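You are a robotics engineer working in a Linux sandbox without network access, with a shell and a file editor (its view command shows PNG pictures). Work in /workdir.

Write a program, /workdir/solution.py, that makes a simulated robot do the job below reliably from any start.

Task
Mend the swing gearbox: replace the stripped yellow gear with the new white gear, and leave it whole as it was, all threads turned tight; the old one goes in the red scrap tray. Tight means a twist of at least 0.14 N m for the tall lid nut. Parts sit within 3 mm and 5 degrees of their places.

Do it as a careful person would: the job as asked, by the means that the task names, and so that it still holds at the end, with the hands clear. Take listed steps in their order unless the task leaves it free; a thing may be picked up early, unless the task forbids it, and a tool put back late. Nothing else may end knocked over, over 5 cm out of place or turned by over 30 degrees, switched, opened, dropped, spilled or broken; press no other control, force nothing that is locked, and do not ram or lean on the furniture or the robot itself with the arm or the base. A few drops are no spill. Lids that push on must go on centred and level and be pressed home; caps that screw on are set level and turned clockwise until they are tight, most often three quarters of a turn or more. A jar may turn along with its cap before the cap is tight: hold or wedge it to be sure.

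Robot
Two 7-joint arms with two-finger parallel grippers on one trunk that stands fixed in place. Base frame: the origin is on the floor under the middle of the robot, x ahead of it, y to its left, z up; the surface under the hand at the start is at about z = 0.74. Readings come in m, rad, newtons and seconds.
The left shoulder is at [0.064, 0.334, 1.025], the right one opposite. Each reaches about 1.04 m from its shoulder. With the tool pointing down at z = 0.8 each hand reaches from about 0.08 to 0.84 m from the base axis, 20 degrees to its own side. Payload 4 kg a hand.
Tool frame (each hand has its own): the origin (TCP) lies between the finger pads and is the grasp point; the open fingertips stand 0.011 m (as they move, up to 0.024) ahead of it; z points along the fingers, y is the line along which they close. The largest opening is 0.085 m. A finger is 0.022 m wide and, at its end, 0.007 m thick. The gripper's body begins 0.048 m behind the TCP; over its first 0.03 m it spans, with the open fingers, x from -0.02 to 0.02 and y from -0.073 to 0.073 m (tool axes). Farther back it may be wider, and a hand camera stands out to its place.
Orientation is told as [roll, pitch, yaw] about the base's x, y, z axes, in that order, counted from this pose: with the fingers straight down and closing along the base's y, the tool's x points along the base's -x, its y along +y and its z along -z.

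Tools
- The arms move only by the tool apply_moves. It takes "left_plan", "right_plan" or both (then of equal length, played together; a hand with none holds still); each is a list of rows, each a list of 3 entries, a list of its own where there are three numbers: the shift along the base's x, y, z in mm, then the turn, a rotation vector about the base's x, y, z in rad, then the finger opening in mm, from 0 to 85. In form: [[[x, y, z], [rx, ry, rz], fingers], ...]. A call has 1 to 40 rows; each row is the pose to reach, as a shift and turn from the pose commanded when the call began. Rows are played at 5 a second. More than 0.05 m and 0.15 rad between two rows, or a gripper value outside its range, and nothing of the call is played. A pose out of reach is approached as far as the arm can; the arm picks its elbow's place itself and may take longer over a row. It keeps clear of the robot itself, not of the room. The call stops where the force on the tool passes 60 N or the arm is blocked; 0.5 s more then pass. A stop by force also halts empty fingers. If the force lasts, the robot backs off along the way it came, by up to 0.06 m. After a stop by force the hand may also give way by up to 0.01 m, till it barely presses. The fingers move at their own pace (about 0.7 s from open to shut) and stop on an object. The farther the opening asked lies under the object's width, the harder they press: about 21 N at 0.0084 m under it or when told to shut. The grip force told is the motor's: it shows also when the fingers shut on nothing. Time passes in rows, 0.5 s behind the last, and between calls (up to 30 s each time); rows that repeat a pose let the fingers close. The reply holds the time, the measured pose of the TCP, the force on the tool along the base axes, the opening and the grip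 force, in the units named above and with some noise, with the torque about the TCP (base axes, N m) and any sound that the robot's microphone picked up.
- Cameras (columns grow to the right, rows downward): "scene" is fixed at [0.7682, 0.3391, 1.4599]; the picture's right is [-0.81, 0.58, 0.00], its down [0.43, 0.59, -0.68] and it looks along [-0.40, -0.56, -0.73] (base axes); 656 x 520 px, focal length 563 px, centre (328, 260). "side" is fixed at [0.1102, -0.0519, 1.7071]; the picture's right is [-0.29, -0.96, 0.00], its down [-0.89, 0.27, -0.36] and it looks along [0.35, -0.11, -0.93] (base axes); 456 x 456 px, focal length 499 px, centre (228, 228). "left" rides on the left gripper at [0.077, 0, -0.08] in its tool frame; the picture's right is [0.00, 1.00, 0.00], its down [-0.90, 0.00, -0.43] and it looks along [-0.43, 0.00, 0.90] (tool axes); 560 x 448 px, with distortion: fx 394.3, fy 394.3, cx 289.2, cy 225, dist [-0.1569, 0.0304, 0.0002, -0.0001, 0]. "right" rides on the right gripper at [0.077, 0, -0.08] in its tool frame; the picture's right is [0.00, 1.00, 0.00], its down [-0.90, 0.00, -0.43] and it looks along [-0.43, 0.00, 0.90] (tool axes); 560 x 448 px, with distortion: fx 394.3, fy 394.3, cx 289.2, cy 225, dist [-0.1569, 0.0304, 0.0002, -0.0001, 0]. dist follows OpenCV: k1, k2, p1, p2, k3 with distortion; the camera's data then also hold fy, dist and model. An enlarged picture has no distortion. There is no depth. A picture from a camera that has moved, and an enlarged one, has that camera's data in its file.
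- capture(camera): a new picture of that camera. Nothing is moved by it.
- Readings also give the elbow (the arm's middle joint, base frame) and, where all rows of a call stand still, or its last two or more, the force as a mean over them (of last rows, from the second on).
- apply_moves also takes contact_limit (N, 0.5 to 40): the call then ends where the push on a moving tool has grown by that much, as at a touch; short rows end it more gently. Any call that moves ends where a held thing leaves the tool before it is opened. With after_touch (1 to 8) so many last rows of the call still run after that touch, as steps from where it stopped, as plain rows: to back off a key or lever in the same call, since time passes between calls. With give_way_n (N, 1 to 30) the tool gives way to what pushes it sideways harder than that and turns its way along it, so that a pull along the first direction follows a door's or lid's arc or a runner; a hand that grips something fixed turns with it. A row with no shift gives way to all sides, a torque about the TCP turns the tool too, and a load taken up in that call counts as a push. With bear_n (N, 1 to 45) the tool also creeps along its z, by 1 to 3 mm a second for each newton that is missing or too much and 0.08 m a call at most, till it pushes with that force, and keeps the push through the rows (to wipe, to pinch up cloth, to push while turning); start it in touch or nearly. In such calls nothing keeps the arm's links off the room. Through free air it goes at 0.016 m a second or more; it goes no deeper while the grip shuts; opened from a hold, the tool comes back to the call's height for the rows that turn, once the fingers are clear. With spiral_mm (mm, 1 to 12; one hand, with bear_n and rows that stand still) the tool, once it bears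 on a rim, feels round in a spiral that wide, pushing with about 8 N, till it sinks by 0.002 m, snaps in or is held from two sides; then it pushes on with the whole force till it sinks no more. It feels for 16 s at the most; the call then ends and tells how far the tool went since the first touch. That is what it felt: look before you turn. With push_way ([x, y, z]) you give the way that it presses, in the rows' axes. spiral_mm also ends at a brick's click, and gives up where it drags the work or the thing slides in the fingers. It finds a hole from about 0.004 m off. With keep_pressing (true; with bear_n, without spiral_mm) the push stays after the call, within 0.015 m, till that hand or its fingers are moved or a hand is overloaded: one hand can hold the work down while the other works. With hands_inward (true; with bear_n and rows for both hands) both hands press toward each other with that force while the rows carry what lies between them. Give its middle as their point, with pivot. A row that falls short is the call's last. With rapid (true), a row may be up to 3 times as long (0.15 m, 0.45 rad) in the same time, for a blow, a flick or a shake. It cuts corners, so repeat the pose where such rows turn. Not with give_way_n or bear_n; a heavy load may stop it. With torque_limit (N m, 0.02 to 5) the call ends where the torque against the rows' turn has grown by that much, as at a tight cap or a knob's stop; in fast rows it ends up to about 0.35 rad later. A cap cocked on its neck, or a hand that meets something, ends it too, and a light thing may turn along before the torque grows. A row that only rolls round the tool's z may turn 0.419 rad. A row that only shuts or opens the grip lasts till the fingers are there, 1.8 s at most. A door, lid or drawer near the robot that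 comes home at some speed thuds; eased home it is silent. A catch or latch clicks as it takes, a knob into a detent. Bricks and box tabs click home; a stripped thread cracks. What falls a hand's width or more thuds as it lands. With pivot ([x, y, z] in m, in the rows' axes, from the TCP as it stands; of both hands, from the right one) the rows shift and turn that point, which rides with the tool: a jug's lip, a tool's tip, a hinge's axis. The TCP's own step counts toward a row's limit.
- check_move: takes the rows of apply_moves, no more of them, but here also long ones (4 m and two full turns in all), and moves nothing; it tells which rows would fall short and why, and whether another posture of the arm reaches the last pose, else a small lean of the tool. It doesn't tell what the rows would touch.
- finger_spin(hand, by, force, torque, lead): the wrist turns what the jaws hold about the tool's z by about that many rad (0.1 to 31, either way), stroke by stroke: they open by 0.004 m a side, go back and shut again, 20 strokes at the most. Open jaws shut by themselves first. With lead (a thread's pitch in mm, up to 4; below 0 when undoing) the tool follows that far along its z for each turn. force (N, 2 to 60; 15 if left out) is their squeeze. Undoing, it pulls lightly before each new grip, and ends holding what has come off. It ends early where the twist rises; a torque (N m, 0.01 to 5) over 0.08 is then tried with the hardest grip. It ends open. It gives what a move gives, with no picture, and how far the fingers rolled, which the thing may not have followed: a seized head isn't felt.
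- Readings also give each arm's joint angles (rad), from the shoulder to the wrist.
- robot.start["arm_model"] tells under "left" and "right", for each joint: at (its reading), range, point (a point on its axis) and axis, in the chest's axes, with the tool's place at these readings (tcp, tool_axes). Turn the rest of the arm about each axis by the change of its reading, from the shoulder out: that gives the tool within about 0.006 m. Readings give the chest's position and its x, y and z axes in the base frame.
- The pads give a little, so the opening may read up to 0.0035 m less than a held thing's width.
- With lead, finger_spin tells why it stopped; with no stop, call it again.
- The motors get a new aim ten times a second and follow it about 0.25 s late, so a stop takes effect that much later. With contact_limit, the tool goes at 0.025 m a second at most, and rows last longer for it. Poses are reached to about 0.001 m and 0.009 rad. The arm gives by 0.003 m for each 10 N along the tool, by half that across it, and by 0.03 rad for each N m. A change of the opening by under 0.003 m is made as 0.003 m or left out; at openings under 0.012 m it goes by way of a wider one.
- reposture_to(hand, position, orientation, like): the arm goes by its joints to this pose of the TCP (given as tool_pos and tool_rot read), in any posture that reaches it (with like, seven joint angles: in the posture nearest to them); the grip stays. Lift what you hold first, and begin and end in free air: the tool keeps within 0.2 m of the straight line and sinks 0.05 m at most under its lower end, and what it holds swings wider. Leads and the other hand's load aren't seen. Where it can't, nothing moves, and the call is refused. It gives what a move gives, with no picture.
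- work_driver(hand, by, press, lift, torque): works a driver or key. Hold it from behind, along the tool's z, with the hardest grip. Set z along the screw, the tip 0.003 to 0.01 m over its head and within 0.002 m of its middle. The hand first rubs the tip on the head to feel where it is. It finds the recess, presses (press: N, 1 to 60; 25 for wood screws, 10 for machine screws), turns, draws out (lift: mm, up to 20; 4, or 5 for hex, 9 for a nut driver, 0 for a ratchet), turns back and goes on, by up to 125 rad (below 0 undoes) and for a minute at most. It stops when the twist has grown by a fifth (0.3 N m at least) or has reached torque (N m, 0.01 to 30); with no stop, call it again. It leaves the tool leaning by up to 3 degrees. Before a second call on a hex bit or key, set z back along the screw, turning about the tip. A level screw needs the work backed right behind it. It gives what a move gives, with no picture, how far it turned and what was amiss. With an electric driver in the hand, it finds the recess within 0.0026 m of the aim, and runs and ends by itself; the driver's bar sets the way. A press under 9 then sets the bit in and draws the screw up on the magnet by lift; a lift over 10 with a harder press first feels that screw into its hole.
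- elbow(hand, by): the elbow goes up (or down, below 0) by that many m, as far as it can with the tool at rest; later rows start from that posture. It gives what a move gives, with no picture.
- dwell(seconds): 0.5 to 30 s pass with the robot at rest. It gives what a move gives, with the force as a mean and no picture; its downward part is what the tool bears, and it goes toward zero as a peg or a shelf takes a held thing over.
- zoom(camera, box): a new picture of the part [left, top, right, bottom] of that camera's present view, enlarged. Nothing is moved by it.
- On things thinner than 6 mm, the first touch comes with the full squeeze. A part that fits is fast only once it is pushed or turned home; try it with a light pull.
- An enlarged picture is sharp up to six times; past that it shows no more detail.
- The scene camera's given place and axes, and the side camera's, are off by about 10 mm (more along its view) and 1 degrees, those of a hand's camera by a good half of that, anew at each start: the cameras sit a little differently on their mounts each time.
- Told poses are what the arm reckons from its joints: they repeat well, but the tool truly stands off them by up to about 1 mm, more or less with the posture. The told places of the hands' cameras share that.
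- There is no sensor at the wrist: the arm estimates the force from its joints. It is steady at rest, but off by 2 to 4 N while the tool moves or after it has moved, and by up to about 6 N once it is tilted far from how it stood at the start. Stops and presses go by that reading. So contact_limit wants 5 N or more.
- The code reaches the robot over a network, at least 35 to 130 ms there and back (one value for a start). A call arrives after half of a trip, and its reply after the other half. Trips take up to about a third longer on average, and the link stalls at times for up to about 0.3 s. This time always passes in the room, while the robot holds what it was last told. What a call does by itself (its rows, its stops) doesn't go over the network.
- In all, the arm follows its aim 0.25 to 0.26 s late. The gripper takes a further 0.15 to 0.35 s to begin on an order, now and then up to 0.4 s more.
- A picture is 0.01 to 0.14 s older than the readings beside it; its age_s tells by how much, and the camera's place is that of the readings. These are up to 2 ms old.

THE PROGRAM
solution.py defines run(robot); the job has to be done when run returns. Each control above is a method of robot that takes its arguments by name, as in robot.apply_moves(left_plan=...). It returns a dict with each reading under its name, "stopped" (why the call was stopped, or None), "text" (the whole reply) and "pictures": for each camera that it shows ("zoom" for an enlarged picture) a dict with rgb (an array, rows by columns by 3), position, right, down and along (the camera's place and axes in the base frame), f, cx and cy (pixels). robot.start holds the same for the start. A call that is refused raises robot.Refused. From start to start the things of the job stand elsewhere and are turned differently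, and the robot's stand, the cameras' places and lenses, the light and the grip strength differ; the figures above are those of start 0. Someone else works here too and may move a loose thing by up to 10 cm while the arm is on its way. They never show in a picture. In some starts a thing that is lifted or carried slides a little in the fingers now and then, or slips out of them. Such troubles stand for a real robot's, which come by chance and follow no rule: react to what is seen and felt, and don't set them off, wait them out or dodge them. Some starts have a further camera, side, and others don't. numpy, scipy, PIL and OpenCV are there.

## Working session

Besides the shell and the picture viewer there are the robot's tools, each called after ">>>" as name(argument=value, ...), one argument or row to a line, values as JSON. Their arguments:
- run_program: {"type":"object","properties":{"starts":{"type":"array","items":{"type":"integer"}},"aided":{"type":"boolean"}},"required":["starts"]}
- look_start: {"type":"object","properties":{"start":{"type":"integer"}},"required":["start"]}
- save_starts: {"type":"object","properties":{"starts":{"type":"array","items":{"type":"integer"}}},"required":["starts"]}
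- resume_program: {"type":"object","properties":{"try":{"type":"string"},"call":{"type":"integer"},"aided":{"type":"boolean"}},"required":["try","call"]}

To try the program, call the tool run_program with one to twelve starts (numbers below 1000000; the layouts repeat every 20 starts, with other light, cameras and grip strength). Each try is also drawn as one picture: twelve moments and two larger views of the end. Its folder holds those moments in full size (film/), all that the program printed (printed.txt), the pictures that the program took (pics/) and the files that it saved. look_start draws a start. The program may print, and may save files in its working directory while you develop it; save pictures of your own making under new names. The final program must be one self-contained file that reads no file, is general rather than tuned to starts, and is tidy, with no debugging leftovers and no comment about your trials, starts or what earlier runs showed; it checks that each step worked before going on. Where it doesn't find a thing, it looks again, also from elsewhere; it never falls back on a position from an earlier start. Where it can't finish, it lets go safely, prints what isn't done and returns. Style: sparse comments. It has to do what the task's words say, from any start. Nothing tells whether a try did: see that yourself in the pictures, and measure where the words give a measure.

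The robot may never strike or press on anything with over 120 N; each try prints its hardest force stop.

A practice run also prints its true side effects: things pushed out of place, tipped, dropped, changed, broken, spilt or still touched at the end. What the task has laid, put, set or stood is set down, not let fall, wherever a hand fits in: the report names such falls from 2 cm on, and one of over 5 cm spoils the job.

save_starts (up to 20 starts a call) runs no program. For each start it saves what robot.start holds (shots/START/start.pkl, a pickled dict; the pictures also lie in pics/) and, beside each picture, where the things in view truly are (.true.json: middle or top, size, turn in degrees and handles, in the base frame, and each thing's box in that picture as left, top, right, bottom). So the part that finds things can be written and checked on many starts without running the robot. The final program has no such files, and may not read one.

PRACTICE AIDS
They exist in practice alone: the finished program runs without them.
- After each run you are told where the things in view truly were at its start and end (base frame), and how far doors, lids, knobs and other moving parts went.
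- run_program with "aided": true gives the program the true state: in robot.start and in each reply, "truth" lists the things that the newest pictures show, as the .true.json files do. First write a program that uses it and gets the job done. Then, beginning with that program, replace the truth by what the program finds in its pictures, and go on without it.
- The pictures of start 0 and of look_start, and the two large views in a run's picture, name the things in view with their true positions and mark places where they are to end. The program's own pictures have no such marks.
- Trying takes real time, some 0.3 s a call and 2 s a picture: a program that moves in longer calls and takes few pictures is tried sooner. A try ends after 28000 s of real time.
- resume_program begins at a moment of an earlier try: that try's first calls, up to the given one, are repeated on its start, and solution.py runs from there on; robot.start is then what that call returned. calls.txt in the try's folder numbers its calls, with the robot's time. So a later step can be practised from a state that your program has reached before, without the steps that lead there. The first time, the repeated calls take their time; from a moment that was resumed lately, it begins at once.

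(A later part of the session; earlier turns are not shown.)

```bash
cd /workdir; cat src/a_core.py src/b_models.py
```

```text
"""Replace the stripped gear of the swing gearbox with the right arm and its hand camera.

Lengths are in mm, poses are 4 x 4 matrices in the base frame.
"""
import heapq
from collections import namedtuple
from functools import lru_cache
from itertools import product

import cv2
import numpy as np
from scipy.optimize import least_squares
from scipy.spatial.transform import Rotation

PI = np.pi
UP = np.array([0.0, 0.0, 1.0])


class Trouble(Exception):
    """A step did not work and could not be put right."""


# ---------------------------------------------------------------- poses

def pose(place=(0, 0, 0), turn=(0, 0, 0)):
    T = np.eye(4)
    T[:3, :3] = Rotation.from_rotvec(turn).as_matrix()
    T[:3, 3] = place
    return T


def spun(angle):
    return pose(turn=UP * angle)


def raised(T, height):
    return pose(UP * height) @ T


def placed(T, place):
    return pose(np.asarray(place) - T[:3, 3]) @ T


def inverse(T):
    return np.linalg.inv(T)


def mapped(T, points):
    return np.asarray(points, float) @ T[:3, :3].T + T[:3, 3]


def rotvec(T):
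    return Rotation.from_matrix(T[:3, :3]).as_rotvec()


def heading(T):
    return np.arctan2(T[1, 0] - T[0, 1], T[0, 0] + T[1, 1])


def lean(T):
    return np.arccos(np.clip(T[2, 2], -1, 1))


def gap(A, B):
    return np.linalg.norm(A[:3, 3] - B[:3, 3])


def swing(A, B):
    return np.linalg.norm(rotvec(inverse(A) @ B))


def wrap(angle, period=2 * PI):
    return (angle + period / 2) % period - period / 2


def level(angle):
    return np.array([np.cos(angle), np.sin(angle), 0.0])


def unit(vector):
    return vector / np.linalg.norm(vector)


# ---------------------------------------------------------------- shapes

# Styles: 'sharp' shows all edges, 'round' rims and silhouettes, 'line' a flat outline, 'mask' only hides.
Prism = namedtuple('Prism', 'corners z0 z1 style')


def disc(radius, z0, z1, x=0.0, y=0.0, style='round', sides=32):
    angles = np.arange(sides) * 2 * PI / sides
    return Prism(np.c_[np.cos(angles), np.sin(angles)] * radius + [x, y], z0, z1, style)


def ring(radius, z, x=0.0, y=0.0):
    return disc(radius, z, z, x, y, 'line')


def block(x0, x1, y0, y1, z0, z1, style='sharp'):
    return Prism(np.array([[x0, y0], [x1, y0], [x1, y1], [x0, y1]], float), z0, z1, style)


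def shifted(prisms, x, y, z):
    return [Prism(p.corners + [x, y], p.z0 + z, p.z1 + z, p.style) for p in prisms]


class Shape:
    """A union of convex prisms along z, sampled along its edges. Things can lie on its first `floors` prisms."""

    def __init__(self, prisms, step=1.0, floors=0):
        self.prisms, self.floors, self.hulls, rows = prisms, prisms[:floors], [], []
        self.corners = np.array([(*corner, z) for p in prisms for corner in p.corners for z in (p.z0, p.z1)])

        def sample(a, b, faces=np.zeros(6)):
            length = np.linalg.norm(b - a)
            count = max(1, int(length / step + 0.37))
            rows.extend(np.r_[a + (b - a) * (i + 0.5) / count, (b - a) / length, faces] for i in range(count))

        for corners, z0, z1, style in prisms:
            sides = np.roll(corners, -1, axis=0) - corners
            normals = np.c_[sides[:, 1], -sides[:, 0], np.zeros(len(sides))] / np.hypot(*sides.T)[:, None]
            if style != 'line':
                self.hulls.append((np.vstack([normals, UP, -UP]), np.r_[(normals[:, :2] * corners).sum(1), z1, -z0]))
            for i, corner in enumerate(corners if style != 'mask' else []):
                for z in {z0, z1}:
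                    sample(np.r_[corner, z], np.r_[corner + sides[i], z])
                if style != 'line':
                    sample(np.r_[corner, z0], np.r_[corner, z1], np.r_[normals[i - 1], normals[i]] * (style == 'round'))
        self.points, self.tangents, self.before, self.after = np.split(np.reshape(rows, (-1, 12)), 4, axis=1)

    def hides(self, points, eye):
        hidden = np.zeros(len(points), bool)
        for normals, offsets in self.hulls:
            outside = points @ normals.T - offsets + 0.15
            rate = (eye - points) @ normals.T + 1e-9
            crossing = -outside / rate
            hidden |= np.where(rate < 0, crossing, 0).max(1).clip(0) < np.where(rate > 0, crossing, 1).min(1).clip(None, 1)
        return hidden

    def distance(self, points):
        return min((points @ normals.T - offsets).max(1).min(initial=np.inf) for normals, offsets in self.hulls)

    def seen_from(self, eye):
        sight = eye - self.points
        index = np.flatnonzero((sight * self.before).sum(1) * (sight * self.after).sum(1) <= 0)
        return index[~self.hides(self.points[index], eye)]


def tip_reach(opening):
    """How far the fingertips stand ahead of the TCP."""
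    return np.interp(opening, [0, 20, 40, 62, 85], [24.3, 23.5, 21.5, 17.5, 11.0])


def paired(boxes, style):
    return [block(-x, x, *sorted((side * y0, side * y1)), z0, z1, style)
            for x, y0, y1, z0, z1 in boxes for side in (-1, 1)]


def finger_mask(opening):
    half, tip = opening / 2, -tip_reach(opening)
    return Shape(paired([(12, half - 0.3, half + 9, tip - 1, tip + 42), (15, half + 5, half + 16, tip + 6, tip + 42),
                         (21, half - 4, half + 45, tip + 36, 70)], 'mask'))


@lru_cache(None)
def gripper(opening):
    """The room that the gripper takes on its way in along its axis, and as it closes."""
    half, tip = opening / 2, -tip_reach(opening - 10)
    fingers = paired([(11, half, half + 7.5, tip, 50), (14, half + 5, half + 15, tip + 16, 50),
                      (20, half, min(half + 42, 73), tip + 38, 78)], 'sharp')
    body = [disc(42, 72, 330, sides=8), block(-100, -30, -17, 17, 72, 115), block(-80, -30, -48, 48, 118, 160),
            block(30, 58, -24, 24, 80, 130)]
    return Shape(fingers + body, 5)


# ---------------------------------------------------------------- pictures

def told_camera(picture):
    u, _, vt = np.linalg.svd(np.array([picture['right'], picture['down'], picture['along']]).T)
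    T = pose(np.array(picture['position']) * 1000)
    T[:3, :3] = u @ vt
    return T


class View:
    """A picture of the hand camera. `fix` is the error of the camera's mount, `screens` what hides the scene."""

    def __init__(self, picture, fix, screens=()):
        self.rgb = np.asarray(picture['rgb'], np.float32)
        self.smooth = cv2.GaussianBlur(self.rgb, (0, 0), 0.8)
        self.focal, self.centre = picture['f'], np.array([picture['cx'], picture['cy']])
        self.lens = np.array(picture.get('dist', np.zeros(5)), float)
        self.told, self.fix, self.screens = told_camera(picture), fix, list(screens)

    @property
    def camera(self):
        return self.told @ self.fix

    @property
    def eye(self):
        return self.camera[:3, 3]

    def pixels(self, local):
        x, y = (local[..., :2] / local[..., 2:].clip(1)).clip(-1.5, 1.5).T
        k1, k2, p1, p2, k3 = self.lens
        r2 = x * x + y * y
        gain = 1 + r2 * (k1 + r2 * (k2 + r2 * k3))
        return self.centre + self.focal * np.array([x * gain + 2 * p1 * x * y + p2 * (r2 + 2 * x * x),
                                                    y * gain + p1 * (r2 + 2 * y * y) + 2 * p2 * x * y]).T

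    def project(self, points):
        return self.pixels(mapped(inverse(self.camera), points))

    def inside(self, uv):
        return ((uv > 4) & (uv < np.array(self.rgb.shape[1::-1]) - 5)).all(-1)

    def clear(self, points, others=()):
        free = self.inside(self.project(points))
        for shape, T in self.screens + list(others):
            index, back = np.flatnonzero(free), inverse(T)
            free[index] = ~shape.hides(mapped(back, points[index]), mapped(back, self.eye))
        return free

    def scale(self, point):
        return self.focal / np.linalg.norm(point - self.eye)

    def onto(self, points, z):
        """Where the lines of sight through these points meet the level z."""
        return self.eye + (points - self.eye) * (z - self.eye[2]) / (points[..., 2:] - self.eye[2])

    def read(self, uv, image=None):
        uv = uv.astype(np.float32)
        return cv2.remap(self.smooth if image is None else image, uv[..., 0], uv[..., 1], cv2.INTER_CUBIC,
                         borderMode=cv2.BORDER_REPLICATE)

    def plan(self, centre, cells, cell):
        """The picture redrawn on a level grid round `centre`, the grid, and where it is in view."""
        steps = np.arange(-cells, cells + 1) * cell
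        grid = centre + np.dstack([*np.meshgrid(steps, steps), np.zeros((len(steps),) * 2)])
        uv = self.project(grid)
        image = cv2.GaussianBlur(self.rgb, (0, 0), max(0.6, 0.5 * cell * self.scale(centre)))
        return self.read(uv, image), grid, self.inside(uv)

    def edges(self, shape, T, others=()):
        """Visible edge points in the shape's frame, with their pixels and normals in the picture."""
        index = shape.seen_from(mapped(inverse(T), self.eye))
        index = index[self.clear(mapped(T, shape.points[index]), others)]
        points = shape.points[index]
        uv = self.project(mapped(T, points))
        along = self.project(mapped(T, points + 0.1 * shape.tangents[index])) - uv
        return points, uv, along[:, ::-1] * [1, -1] / (np.hypot(*along.T)[:, None] + 1e-9)

    def nearest_edges(self, uv, normals, reach):
        """Offsets along the normals to the likeliest edges, and their contrast."""
        steps = np.arange(-reach - 1, reach + 1.01, 0.5)
        lines = uv[:, None] + steps[:, None] * normals[:, None]
        along = normals[:, None, ::-1] * [1.2, -1.2]
        profile = (self.read(lines - along) + self.read(lines) + self.read(lines + along)) / 3
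        slope = np.linalg.norm(profile[:, 2:] - profile[:, :-2], axis=2)
        low, mid, high, steps = slope[:, :-2], slope[:, 1:-1], slope[:, 2:], steps[2:-2]
        peaks = (mid >= low) & (mid > high)
        best = np.arange(len(uv)), np.argmax(peaks * np.sqrt(mid) * np.exp(-1.4 * (steps / reach) ** 2), axis=1)
        curve = np.minimum(low[best] - 2 * mid[best] + high[best], -1e-6)
        return steps[best[1]] + 0.25 * np.clip((low[best] - high[best]) / curve, -1, 1), mid[best] * peaks[best]


def directions(image, floor=3.0):
    """Edge direction at doubled angle, near unit length wherever there is a distinct edge."""
    gx, gy = (np.atleast_3d(cv2.Sobel(image, cv2.CV_32F, *order, scale=1 / 8)) for order in ((1, 0), (0, 1)))
    xx, yy, xy = (gx * gx).sum(2), (gy * gy).sum(2), (gx * gy).sum(2)
    return np.dstack([xx - yy, 2 * xy]) / (xx + yy + floor ** 2 + 3 * np.median(xx + yy))[..., None]


def doubled(normals):
    angle = 2 * np.arctan2(normals[:, 1], normals[:, 0])
    return np.c_[np.cos(angle), np.sin(angle)].astype(np.float32)


def scan(shape, poses, views, reach, cell, tint=None):
    """Slide each pose sideways by up to `reach` to where its edges match best; best poses first."""
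    centre = np.mean([mapped(T, shape.points.mean(0)) for T in poses], axis=0)
    slide = int(reach / cell)
    scores = np.zeros((len(poses), 2 * slide + 1, 2 * slide + 1), np.float32)
    for view in views:
        outlines = []
        for T in poses:
            index = shape.seen_from(mapped(inverse(T), view.eye))
            points = view.onto(mapped(T, shape.points[index]), centre[2])
            along = view.onto(mapped(T, shape.points[index] + 0.1 * shape.tangents[index]), centre[2]) - points
            outlines.append((np.rint((points - centre)[:, :2] / cell).astype(int), -doubled(along)))
        half = max(np.abs(cells).max() for cells, _ in outlines)
        image, _, seen = view.plan(centre, half + slide, cell)
        field = cv2.GaussianBlur(directions(tint(image) if tint else image) * seen[..., None], (0, 0), 0.8)
        for score, (cells, weights) in zip(scores, outlines):
            template = np.zeros((2 * half + 1, 2 * half + 1, 2), np.float32)
            np.add.at(template, tuple(cells.T[::-1] + half), weights / len(cells))
            score += cv2.matchTemplate(field, template, cv2.TM_CCORR)
    found = []
    for i in np.argsort(-scores.max((1, 2))):
        row, column = np.unravel_index(scores[i].argmax(), scores[i].shape)
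        found.append(pose(np.array([column - slide, row - slide, 0]) * cell) @ poses[i])
    return found


Match = namedtuple('Match', 'pose score')
NO_MATCH = Match(None, 0.0)


def fit(shape, start, views, slack, reaches=(2, 1.2, 0.8, 0.5, 0.4), others=(), axes=np.eye(4), mount_slack=None):
    """Refine a pose on the edges in the views; the score is the share of edges that were found.

    `slack` tells how far the pose may stray along and about `axes` (in the shape's frame). With
    `mount_slack` the views' common mount error is refined too.
    """
    spread = np.r_[slack, () if mount_slack is None else mount_slack]
    x, first_fix, tiny = np.zeros(len(spread)), views[0].fix, 1e-4
    nudges = [pose(step[:3], step[3:]) for step in np.eye(6) * tiny]
    T, back = start, inverse(axes)
    for reach in np.repeat(reaches, 2):
        system, pull, found, total = np.diag(spread ** -2.0), -x / spread ** 2, 0.0, 0
        for view in views:
            points, uv, normals = view.edges(shape, T, others)
            if len(points) < 8:
                continue
            scale = view.scale(mapped(T, points.mean(0)))
            span = max(2.0, reach * scale)
            offsets, contrast = view.nearest_edges(uv, normals, span)
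            distinct = np.clip((contrast - 3) / 6, 0, 1)
            weights = distinct / (1 + (offsets / (0.35 * span)) ** 2) ** 2
            chain = inverse(view.camera) @ T
            chains = [chain @ axes @ N @ back for N in nudges] + [inverse(N) @ chain for N in nudges[:len(x) - 6]]
            J = np.array([((view.pixels(mapped(C, points)) - uv) * normals).sum(1) for C in chains]) / tiny
            weighted = J * weights * 40 / len(points) / (0.15 * span) ** 2
            system += weighted @ J.T
            pull += weighted @ offsets
            found += (distinct * (np.abs(offsets) < 0.4 * span)).sum()
            total += len(points)
        x += np.linalg.solve(system, pull)
        T = start @ axes @ pose(x[:3], x[3:6]) @ back
        for view in views if len(x) > 6 else ():
            view.fix = first_fix @ pose(x[6:9], x[9:])
    return Match(T, found / max(total, 0.1 * len(shape.points), 1))


def best(matches):
    return max(matches, key=lambda match: match.score, default=NO_MATCH)

# ---------------------------------------------------------------- the things of the job
# A part's origin is the middle of its underside, the gearbox's is the foot of its shaft's axis.

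TABLE = 740.0
TOOTH = 2 * PI / 22
PITCH, THREAD = 0.8, 3.5
LEAD = PITCH / (2 * PI)
STUDS = (42.0, -56.0)
SHAFT_TOP, STUD_TOP, BOARD_TOP, PEG_TOP = 110.8, 73.5, 12.0, 20.0
PEG_PLACES = ((62, 42), (62, -42), (-62, 34), (-62, -34), (62, 0))

FLANK = np.array([[14.88, -1.5], [17.15, -0.65], [17.15, 0.65], [14.88, 1.5]])
TEETH = np.vstack([FLANK @ spun(k * TOOTH)[:2, :2].T for k in range(22)])
GEAR = Shape([disc(15, 0, 8, style='mask'), disc(7.5, 8, 20), ring(3.19, 20), Prism(TEETH, 8, 8, 'line')], 1.5, floors=1)
KNOB = Shape([disc(5.5, 0, 13.5), disc(9.75, 13.5, 24.8), ring(3.1, 0)])
NUT = Shape([disc(5.47, 0.6, 28.5), disc(10, 28.5, 39, style='mask'), disc(9, 39, 40.3, style='mask'), ring(9.2, 40.5)])
SPRING = Shape([disc(6.12, 3.3, 13.3), ring(4.22, 13.5)])
LID = Shape([block(-22.9, 22.9, -44, 29.8, 0, 30), disc(9, 30, 36.9), ring(3.65, 36.9), block(-20.3, 20.3, -41.3, 27.3, 0, 0, 'line')]
            + [prism for y in STUDS for prism in (disc(7.1, 0, 3, 0, y, sides=16), ring(3, 3, 0, y))], 2, floors=1)
FALLEN_GEAR = Shape([*GEAR.prisms[:3], ring(3.19, 0), Prism(TEETH, 0, 0, 'line')], 1.5)
FALLEN_NUT = Shape([disc(5.47, 0.6, 28.5), disc(9.7, 28.5, 39.7), ring(2.5, 0.6)])
FALLEN_SPRING = Shape([disc(5.3, 0, 13.5, style='mask')]
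                      + [ring(5.4, 6.75 + 2.75 * coil + side) for coil in range(-2, 3) for side in (-0.65, 0.65)][1:-1])

BASE, HOUSING = block(-36, 133.9, -71.9, 78, 0, 7.9), block(-23, 23, -44, 30, 44, 49, 'mask')
MOTOR = [block(*sides, 'mask') for sides in (
    (-15, 15, -31, 17, 8, 44), (72, 101, -15, 53, 8, 36), (22, 51, 7, 31, 45, 71), (124, 138, 15, 23, 53, 63),
    (50, 124, -8, 46, 30, 86), (56, 118, -19, 57, 42, 74), (56, 118, -13, 51, 28, 88), (56, 118, -1, 39, 20, 98))]
RIM = [block(*sides, 48, 58.3, 'mask')
       for sides in ((-23, -20.4, -44, 30), (20.4, 23, -44, 30), (-23, 23, -44, -41.4), (-23, 23, 27.4, 30))]
EARS = [block(-6, 6, 30, 48.4, 50, 58), block(-6, 6, -63, -44, 50, 58)]
GEARBOX = Shape([BASE, HOUSING, *MOTOR, *RIM, *EARS, disc(3.05, 58, SHAFT_TOP),
                 block(-23, 23, -44, 30, 58.4, 58.4, 'line'), block(-20.3, 20.3, -41.3, 27.3, 58.4, 58.4, 'line'),
                 disc(7, 52, 70, 0, -27.3, 'mask'), block(-20, 20, 14, 27, 48, 58, 'mask')]
                + [disc(2.47, 58, STUD_TOP, 0, y, sides=16) for y in STUDS], 2, floors=2)
WHOLE_GEARBOX = Shape([BASE, *MOTOR, block(-23, 23, -44, 30, 44, 58, 'mask'), block(-7, 7, -63, 49, 50, 61, 'mask')]
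                      + shifted(LID.prisms[:2], 0, 0, 58) + shifted(KNOB.prisms, 0, 0, 99)
                      + [prism for y in STUDS for prism in shifted(NUT.prisms, 0, y, 62)], 2.5)
PEGS = Shape([disc(2.0 if x > 0 else 2.26, BOARD_TOP, PEG_TOP, x, y, sides=16) for x, y in PEG_PLACES])
BOARD = Shape([block(-94.9, 94.9, -64.9, 64.9, 1.1, BOARD_TOP)] + PEGS.prisms, 4, floors=1)
TRAY = Shape([block(-65, 65, -50, 50, 0, 4, 'mask'), block(-65, 65, -50, 50, 28, 28, 'line')]
             + [block(*side, 0, 28, 'mask')
                for side in ((-65, -62, -50, 50), (62, 65, -50, 50), (-65, 65, -50, -47), (-65, 65, 47, 50))], 3, floors=1)

# The table, and room that the hand keeps out of (wall, window sill, leaflet, what lies far to the left).
ROOM = Shape([block(*sides, 'mask') for sides in (
    (-900, 900, -900, 900, -100, 0), (-900, 900, -900, -340, 0, 900), (-900, 105, -900, -295, 260, 310),
    (200, 900, -900, 900, 0, 60), (230, 900, -900, 900, 0, 130), (265, 900, -900, 900, 0, 300), (-900, 900, 400, 900, 0, 60))],
    floors=1)


def blue(rgb):
    return rgb[..., 2] - rgb[..., 0]


def white(rgb):
    return 2 * rgb.min(-1) - rgb.max(-1)


def yellow(rgb):
    return rgb[..., 1] - rgb[..., 2]


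def red(rgb):
    return 255 * (rgb[..., 0] - rgb[..., 1]) / (rgb[..., 0] + 10)


class Thing:
    def __init__(self, name, shape):
        self.name, self.shape = name, shape
        self.support, self.local = None, None

    @property
    def pose(self):
        return self.support.pose @ self.local if self.support else self.local

    def is_at(self, T):
        self.local = inverse(self.support.pose) @ T if self.support else T

    def lay(self, support, T):
        self.support = support
        self.is_at(T)


# Where a part can be gripped: across this point, this wide, along any of these directions.
Pinch = namedtuple('Pinch', 'point width ways')
ALL_ROUND = [level(k * PI / 12) for k in range(24)]
ACROSS, ALONG, ENDWISE = ALL_ROUND[::12], ALL_ROUND[6::12], [UP, -UP]

# Where a part goes: on what, how, over a post of which height, and with which heading of the hand.
Place = namedtuple('Place', 'support local post yaw')


class Part(Thing):
    """A part that gets handled.

    It is carried by its first pinch, with the TCP at `hold`. `rests` are the tilts, with the heights of its
    middle, at which it may come to lie, `steady` is the tilt from which it settles back, and `period` the
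    turn after which it looks the same (None if it is round).
    """

    def __init__(self, name, shapes, tint, size, hold, play, pinches, rests, steady, period=None):
        super().__init__(name, shapes[0])
        self.shapes, self.tint, self.size, self.period = shapes, tint, size, period
        self.hold, self.pinches, self.width = np.array(hold, float), pinches, pinches[0].width
        self.opening = self.width + play
        self.corners = np.vstack([shape.corners for shape in shapes])
        self.height = self.corners[:, 2].max()
        self.rests, self.steady = [(0.0, self.height / 2), *rests], steady
        self.spin_slack = 0.05 if period else 1e-4
        self.seat = self.parking = self.place = None
        self.misses = []

    def outline(self, T):
        return self.shapes[-1] if lean(T) > 1 else self.shapes[0]

    def spins(self, step):
        return np.arange(0, self.period - 0.01, step) if self.period else [0.0]

    @property
    def middle(self):
        return mapped(self.pose, UP * self.height / 2)


def knob():
    pinches = [Pinch((0, 0, 16.5), 19.7, ALL_ROUND), Pinch((0, 0, 12.4), 24.8, ENDWISE)]
    return Part('knob', [KNOB], blue, 16, (0, 0, 35), 14, pinches, [(PI / 2, 9.7), (PI, 12.4)], 0.16)


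def nut():
    pinches = [Pinch((0, 0, 34), 19.8, ALL_ROUND), Pinch((0, 0, 20), 11, ALL_ROUND), Pinch((0, 0, 20), 40, ENDWISE)]
    return Part('lid nut', [NUT, FALLEN_NUT], yellow, 16, (0, 0, 54), 11, pinches, [(1.42, 8.3), (PI, 20)], 0.1)


def lid():
    pinches = [Pinch((0, -7, 17), 45.9, ACROSS), Pinch((0, -7, 18), 73.8, ALONG)]
    return Part('lid', [LID], white, 40, (0, -7, 34), 12, pinches, [(PI, 18.4), (PI / 2, 23), (0.75, 35)], 0.3, 2 * PI)


def spring():
    pinches = [Pinch((0, 0, 6.7), 14, ALL_ROUND), Pinch((0, 0, 6.7), 13.5, ENDWISE)]
    return Part('spring', [SPRING, FALLEN_SPRING], blue, 9, (0, 0, 25), 11, pinches, [(PI / 2, 7)], 0.4)


def gear(name, tint):
    pinches = [Pinch((0, 0, 14), 14.8, ALL_ROUND), Pinch((0, 0, 4), 33.5, ALL_ROUND)]
    return Part(name, [GEAR, FALLEN_GEAR], tint, 16, (0, 0, 33), 5, pinches, [(0.62, 17), (2.2, 11), (PI, 10)], 0.5, TOOTH)
```

```bash
cd /workdir; cat src/c_find.py src/d_hand.py
```

```text
# ---------------------------------------------------------------- finding things

def ground(view, z=TABLE):
    """Where the middle of the picture meets the level z."""
    return view.onto(view.eye + view.camera[:3, 2], z)


def spots(views, tint, radius, z, others=()):
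    """Places at the level z where a patch of about this radius stands out all round in a tint, strongest first."""
    found, cell = [], radius / 5
    around = np.rint([8 * level(k * PI / 8)[:2] for k in range(16)]).astype(int)
    for view in views:
        image, grid, seen = view.plan(ground(view, z), int(0.75 * (view.eye[2] - z) / cell), cell)
        surround = cv2.GaussianBlur(tint(image), (0, 0), 0.8)
        surround = np.percentile([np.roll(surround, shift, (0, 1)) for shift in around], 80, axis=0)
        patches = (cv2.GaussianBlur(tint(image), (0, 0), 2.2) - surround).astype(np.float32) * seen
        peaks = (patches == cv2.dilate(patches, np.ones((11, 11)))) & (patches > 5)
        free = view.clear(grid[peaks], others)
        found += zip(patches[peaks][free], grid[peaks][free])
    places = []
    for _, place in sorted(found, key=lambda spot: -spot[0]):
        if all(np.linalg.norm(place - known) > 2 * radius for known in places):
            places.append(place)
    return places


def share_seen(shape, T, view):
    return view.clear(mapped(T, shape.points)).mean()


def find_gearbox(views):
    matches = []
    for view in views:
        for place in spots([view], blue, 10, TABLE + 124)[:2]:
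            poses = [pose(place - UP * 124) @ spun(k * PI / 36) for k in range(72)]
            T = scan(WHOLE_GEARBOX, poses, [view], 12, 2)[0]
            T, score = fit(WHOLE_GEARBOX, T, [view], [8, 8, 12, 0.02, 0.02, 0.05], (4, 2.5, 1.5))
            matches.append(Match(T, score * share_seen(WHOLE_GEARBOX, T, view)))
    return best(matches)


def find_oblong(shape, views, shades, others):
    """Find a flat oblong thing on the table whose redness lies between the two `shades`."""
    matches = []
    for view in views:
        poses = [pose(ground(view)) @ spun(k * PI / 36) for k in range(36)]
        for T in scan(shape, poses, [view], 260, 4, red)[:6]:
            middle = mapped(T, [(x, y, 6) for x in (-35, 0, 35) for y in (-25, 0, 25)])
            shade = np.median(red(view.read(view.project(middle)[None])))
            if shades[0] < shade < shades[1] and view.clear(middle, others).mean() > 0.6:
                T, score = fit(shape, T, [view], [6, 6, 1, 0.003, 0.003, 0.06], (5, 3, 1.5), others)
                matches.append(Match(T, score * share_seen(shape, T, view)))
    return best(matches)


def calibrate(views, rough):
    """Find the error of the camera's mount, and the gearbox's pose, from views all round the gearbox."""
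    sightings = []
    for view in views:
        view.fix = np.eye(4)
        ahead = mapped(rough, UP * 90) - view.eye
        poses = [pose(ahead * push / np.linalg.norm(ahead)) @ rough @ spun(turn)
                 for push in (-16, -8, 0, 8, 16) for turn in (-0.04, 0, 0.04)]
        T, score = best(fit(WHOLE_GEARBOX, T, [view], [8, 8, 12, 0.02, 0.02, 0.05], (4, 2.5, 1.5, 0.8))
                        for T in scan(WHOLE_GEARBOX, poses, [view], 36, 1.5)[:2])
        if score > 0.5:
            sightings.append((view, T))
    if len(sightings) < 4:
        return NO_MATCH
    marks = WHOLE_GEARBOX.points[::25]

    def misfit(x):
        fix, T = pose(x[:3], x[3:6]), rough @ pose(x[6:9], x[9:])
        errors = [view.pixels(mapped(inverse(view.told @ fix) @ T, marks)) - view.project(mapped(seen, marks))
                  for view, seen in sightings]
        return np.r_[np.ravel(errors), x / [6, 6, 10, 0.015, 0.015, 0.015, 20, 20, 2, 0.003, 0.003, 0.1]]

    x = least_squares(misfit, np.zeros(12), loss='soft_l1', x_scale=[1, 1, 1, 0.01, 0.01, 0.01] * 2).x
    for view in views:
        view.fix = pose(x[:3], x[3:6])
    return fit(WHOLE_GEARBOX, rough @ pose([x[6], x[7], 0], UP * x[11]), views, [3, 3, 1, 0.003, 0.003, 0.02],
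               (2, 1.2, 0.8, 0.5), mount_slack=[3, 3, 3, 0.01, 0.01, 0.01])


def levels(point, view, others):
    """The heights of the faces on which a part seen at this point may rest."""
    tops = set()
    for shape, T in others:
        for prism in shape.floors:
            local = mapped(inverse(T), view.onto(point, T[2, 3] + prism.z1 + 8))[:2]
            if (local > prism.corners.min(0) - 12).all() and (local < prism.corners.max(0) + 12).all():
                tops.add(round(T[2, 3] + prism.z1))
    return tops


def refit(part, start, views, others, slant):
    """Refine a loose part's pose. It counts for less if much of the part would be hidden, for nothing if sunk in."""
    shape, slack = part.outline(start), [part.size / 8] * 3 + [slant, slant, part.spin_slack]
    T, _ = fit(shape, start, views, slack, np.geomspace(0.14 * part.size, 0.7, 3), others, pose(UP * part.height / 2))
    core = mapped(T, np.outer(np.linspace(4, part.height - 4, 7), UP))
    if any(other.distance(mapped(inverse(P), core)) < -3.4 for other, P in others):
        return NO_MATCH
    shown = [view.clear(mapped(T, shape.points[shape.seen_from(mapped(inverse(T), view.eye))]), others).mean() for view in views]
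    scores = [fit(shape, T, [view], [0.3] * 3 + [1e-3] * 3, (0.7, 0.45), others).score for view in views]
    return Match(T, np.average(scores, weights=np.add(shown, 1e-6)) * np.mean(shown) ** 0.25 * (0.9 if slant > 0.01 else 1.0))


def find_part(part, point, views, others):
    """Find a loose part near a point of the first view, in any way that it may have come to lie."""
    matches = []
    for z, (tilt, height) in product(levels(point, views[0], others), part.rests):
        slanted = 0 < tilt < 3
        place = pose(views[0].onto(point, z + height))
        poses = [place @ spun(yaw) @ pose(turn=(tilt, 0, 0)) @ spun(spin) @ pose(-UP * part.height / 2)
                 for yaw in (np.arange(30) * PI / 15 if slanted else [0])
                 for spin in part.spins(PI / 4 if slanted and part.size > 20 else 0.072)]
        for start in scan(part.outline(poses[0]), poses, views[:1], part.size + 8, part.size / 25)[:2]:
            for slant in [0.12] + [1e-3] * (not slanted):
                match = refit(part, start, views, others, slant)
                if match.score and (slanted or mapped(match.pose, part.corners)[:, 2].min() > z - 4):
                    matches.append(match)
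    return best(matches)


def follow(shape, T, views, others, reach):
    """Measure anew a thing that stands on the table and may have been shifted by up to `reach`."""
    slack = [2, 2, 0.05, 1e-4, 1e-4, 0.02]
    still = fit(shape, T, views, [0.4, 0.4, 0.05, 1e-4, 1e-4, 0.003], (1.2, 0.8, 0.5), others)
    match = fit(shape, T, views, slack, (2, 1.2, 0.8, 0.5), others)
    match = match if match.score > 1.15 * still.score else still
    if match.score > 0.5:
        return match
    poses = scan(shape, [T @ spun(turn) for turn in np.arange(-6, 7) * 0.03], views[:1], reach, 1.5)
    moved = best(fit(shape, T, views, slack, (2, 1.2, 0.8, 0.5), others) for T in poses[:2])
    return moved if moved.score > 1.25 * match.score else match


# ---------------------------------------------------------------- the arm

CAMERA, SIGHT = np.array([-77.0, 0.0, 80.0]), np.array([0.43, 0.0, -0.903])
SHOULDER = np.array([64.0, -334.0, 1025.0])
UPPER_ARM, FOREARM, WRIST = 421.0, 314.0, 310.0
LOWEST_YAW = 0.45
INWARD_POSTURE = [1.2, 0.25, 0.8, 1.7, 0.15, 1.45, -2.0]


class Dropped(Exception):
    """The part has left the fingers."""


def viewpoint(point, yaw, tilt, distance, roll=0.0):
    """The pose of the hand from which its camera looks straight at a point."""
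    T = spun(yaw) @ pose(turn=[0, tilt, 0]) @ pose(turn=[roll, 0, 0])
    return placed(T, point - mapped(T, CAMERA + SIGHT * distance))


def wrist_yaw(T):
    """The heading as an angle within the wrist's range."""
    return (heading(T) - LOWEST_YAW) % (2 * PI) + LOWEST_YAW


def strain(T):
    """How near a pose brings the elbow or the wrist to a limit; beyond 1 it is out of reach."""
    arm = mapped(T, UP * WRIST) - SHOULDER
    span, way = np.linalg.norm(arm), unit(arm)
    bend = np.arccos(np.clip((span ** 2 + FOREARM ** 2 - UPPER_ARM ** 2) / (2 * span * FOREARM), -1, 1))
    forearm = way * np.cos(bend) + unit(way * way[2] - UP) * np.sin(bend)
    return max(abs(span - 485) / 239, np.arccos(np.clip(-forearm @ T[:3, 2], -1, 1)) / 2.0, abs(wrist_yaw(T) - 3.6) / 2.85)


class Hand:
    """The right gripper. Its frame is the tool's, turned so that z points up when the fingers point down."""

    def __init__(self, robot):
        self.robot, self.fix, self.mounts, self.sounds = robot, np.eye(4), [], set()
        self.opening, self.held, self.grasp = 85.0, None, None
        self.note(robot.start)
        self.aim = self.pose

    def note(self, reply):
        turn = Rotation.from_euler('xyz', reply['right_tool_rot']).as_rotvec()
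        self.pose = pose(np.array(reply['right_tool_pos']) * 1000, turn)
        self.width = reply['right_grip_width'] * 1000
        self.wrist = reply['right_joint angles'][6]
        self.elbow = np.array(reply['right_elbow']) * 1000
        self.stopped = reply['stopped'] or ('out of reach' if 'out of reach' in reply['text'] else '')
        self.sounds |= {sound for sound in ('snap', 'crack') if sound in reply['text']}

    def elbow_strays(self):
        """Tells whether the elbow has drifted outward. It swings out by itself as the hand turns anticlockwise."""
        inward = unit(np.cross(UP, mapped(self.pose, UP * WRIST) - SHOULDER))
        return (self.elbow - SHOULDER) @ inward < 45 * (1.3 - wrist_yaw(self.pose))

    def overhang(self, T):
        """How far the gripper and what it holds reach below the TCP."""
        points = gripper(round(self.opening)).corners
        if self.held:
            points = np.vstack([points, mapped(self.held.local, self.held.corners)])
        return -(points @ T[2, :3]).min()

    def path(self, targets, step):
        poses, A, middle = [], self.aim, self.wrist + 3.3
        yaw = middle + wrap(heading(A) - middle)
        for B in targets:
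            a = np.r_[A[:3, 3], yaw, rotvec(spun(-yaw) @ A)]
            yaw = yaw + wrap(heading(B) - yaw) if abs(wrap(heading(B) - yaw)) < 0.1 else wrist_yaw(B)
            b = np.r_[B[:3, 3], yaw, rotvec(spun(-yaw) @ B)]
            count = int(max(gap(A, B) / step, (abs(b[3] - a[3]) + np.linalg.norm((b - a)[4:])) / 0.148)) + 1
            poses += [pose(x[:3], UP * x[3]) @ pose(turn=x[4:]) for x in np.linspace(a, b, count + 1)[1:]]
            A = B
        return poses

    def rows(self, poses):
        rows, turn = [], np.zeros(3)
        for T in poses:
            short = rotvec(T @ inverse(self.aim))
            long = short * (1 - 2 * PI / (np.linalg.norm(short) + 1e-12))
            turn = min(short, long, key=lambda way: np.linalg.norm(way - turn))
            rows.append([(T - self.aim)[:3, 3].tolist(), turn.tolist(), float(self.opening)])
        return rows

    def reaches(self, *targets):
        rows = self.rows(self.path(targets, 45))
        rows = rows[::-1][::len(rows) // 40 + 1][::-1]
        return 'every row is in reach' in self.robot.check_move(right_plan=rows)['text']

    def move(self, *targets, step=40, rest=0, **options):
        """Go through the targets in rows of `step` mm; tells whether nothing stopped the hand."""
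        poses = self.path(targets, step)
        poses += poses[-1:] * rest
        for first in range(0, len(poses), 40):
            start, played = self.aim, poses[first:first + 40]
            self.note(self.robot.apply_moves(right_plan=self.rows(played), **options))
            self.aim = self.pose if self.stopped or 'bear_n' in options else played[-1]
            if 'as was asked' in self.stopped and 'contact_limit' in options:
                way = (played[-1] - start)[:3, 3]
                share = (self.pose - start)[:3, 3] @ way / (way @ way + 1e-9)
                self.aim = placed(min(played, key=lambda T: gap(T, self.pose)), start[:3, 3] + share * way)
            if self.held and (self.width < self.grasp.width - 5 or 'left the tool' in self.stopped):
                raise Dropped()
            if self.stopped:
                return False
        return True

    def fingers(self, opening):
        self.opening = opening
        self.move(self.aim, rest=1)

    def press(self, force, **options):
        self.move(self.aim, rest=2, bear_n=force, **options)

    def twist(self, angle, torque):
        """Turn on clockwise what is between the fingers; tells whether it took that torque."""
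        self.note(self.robot.finger_spin(hand='right', by=angle, force=35, torque=torque, lead=PITCH))
        self.aim, self.opening = self.pose, self.width
        return 'torque' in self.stopped

    def reposture(self, T):
        orientation = Rotation.from_matrix(T[:3, :3]).as_euler('xyz').tolist()
        try:
            self.note(self.robot.reposture_to(hand='right', position=(T[:3, 3] / 1000).tolist(), orientation=orientation,
                                              like=INWARD_POSTURE))
            self.aim = self.pose
        except self.robot.Refused:
            print('The arm keeps its posture.')

    def view(self, reply):
        picture = next(iter(reply['pictures'].values()))
        if 'zoom' not in reply['pictures']:
            told = told_camera(picture)
            self.mounts.append(inverse(self.pose) @ told)
            self.pose = told @ inverse(np.mean(self.mounts, axis=0))
        return View(picture, self.fix, [(finger_mask(self.width), self.pose)])

    def look(self):
        wide = self.view(self.robot.capture(camera='right'))
        lag = inverse(self.aim) @ self.pose
        self.aim = self.aim @ pose(0.5 * lag[:3, 3], 0.3 * rotvec(lag))
        return wide

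    def zoom(self, wide, points, margin):
        """An enlarged picture of these points, which the picture just taken shows."""
        uv, size = wide.project(np.array(points)), np.array(wide.rgb.shape[1::-1])
        half = size * np.clip(((np.ptp(uv, axis=0) / 2 + margin * wide.scale(points[0])) / size).max(), 0.1, 0.45)
        centre = np.clip((uv.min(0) + uv.max(0)) / 2, half, size - half)
        return self.view(self.robot.zoom(camera='right', box=np.r_[centre - half, centre + half].astype(int).tolist()))

    def inspect(self, points, margin):
        wide = self.look()
        return [wide, self.zoom(wide, points, margin)]


def park_left_arm(robot):
    shift = np.array([280.0, 500.0, 1130.0]) - np.array(robot.start['left_tool_pos']) * 1000
    steps = np.linspace(0, shift, int(np.linalg.norm(shift) / 45) + 2)[1:]
    robot.apply_moves(left_plan=[[step.tolist(), [0, 0, 0], 85] for step in steps])


# ---------------------------------------------------------------- grasps

# The hand's pose in the part's frame, the width between the pads, their opening, and whether it is the carrying grasp.
Grasp = namedtuple('Grasp', 'local width opening proper')
PITCHES = np.arange(-0.75, 1.11, 0.05)
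VERTICALS = np.c_[-np.sin(PITCHES), 0 * PITCHES, np.cos(PITCHES)]


def stance(part, grasp):
    """How to set down a part so held that it ends most nearly upright: a cost, the hand's pitch and its height."""
    held = inverse(grasp.local)
    lows = (mapped(held, part.corners) @ VERTICALS.T).min(0)
    grounded = (gripper(round(grasp.opening)).corners @ VERTICALS.T).min(0) < lows + 0.5
    tilts = np.arccos(np.clip(VERTICALS @ held[:3, 2], -1, 1))
    costs = np.min([rest + 0.5 * np.abs(tilts - rest) + 4 * (np.abs(tilts - rest) > (0.45 if rest else part.steady))
                    for rest, _ in part.rests], axis=0)
    costs += 20 * grounded + 0.1 * np.abs(PITCHES)
    choice = costs.argmin()
    return costs[choice], PITCHES[choice], -lows[choice]


def proper_grasps(part, opening):
    return [Grasp(pose(part.hold) @ spun(np.arctan2(-way[0], way[1])), part.width, opening, True)
            for way in part.pinches[0].ways]


def side_grasps(part):
    """Grasps of a loose part at any pitch, with the pads more or less far over it, and their costs."""
    T = part.pose
    floor = mapped(T, part.corners)[:, 2].min()
    for rank, pinch in enumerate(part.pinches):
        for across in pinch.ways @ T[:3, :3].T:
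            if abs(across[2]) > 0.55:
                continue
            frame = pose(mapped(T, pinch.point))
            ahead = unit(np.cross(across, UP))
            frame[:3, :3] = np.c_[ahead, across, np.cross(ahead, across)]
            for pitch, aside, depth in product(PITCHES[::3], (0, -5, 5), (10, 7, 5, 3.5)):
                hand = frame @ pose(turn=(0, pitch, 0)) @ pose((aside, 0, tip_reach(pinch.width) - depth))
                grasp = Grasp(inverse(T) @ hand, pinch.width, min(pinch.width + 14, 85), False)
                if strain(hand) < 1 and mapped(hand, gripper(round(grasp.opening)).corners)[:, 2].min() > floor + 0.5:
                    cost = 4 * stance(part, grasp)[0] + 0.5 * rank + 2 * abs(across[2]) + 0.03 * abs(aside) + 5 / depth
                    yield cost, grasp
                    yield cost + 1, grasp._replace(opening=pinch.width + 6)
```

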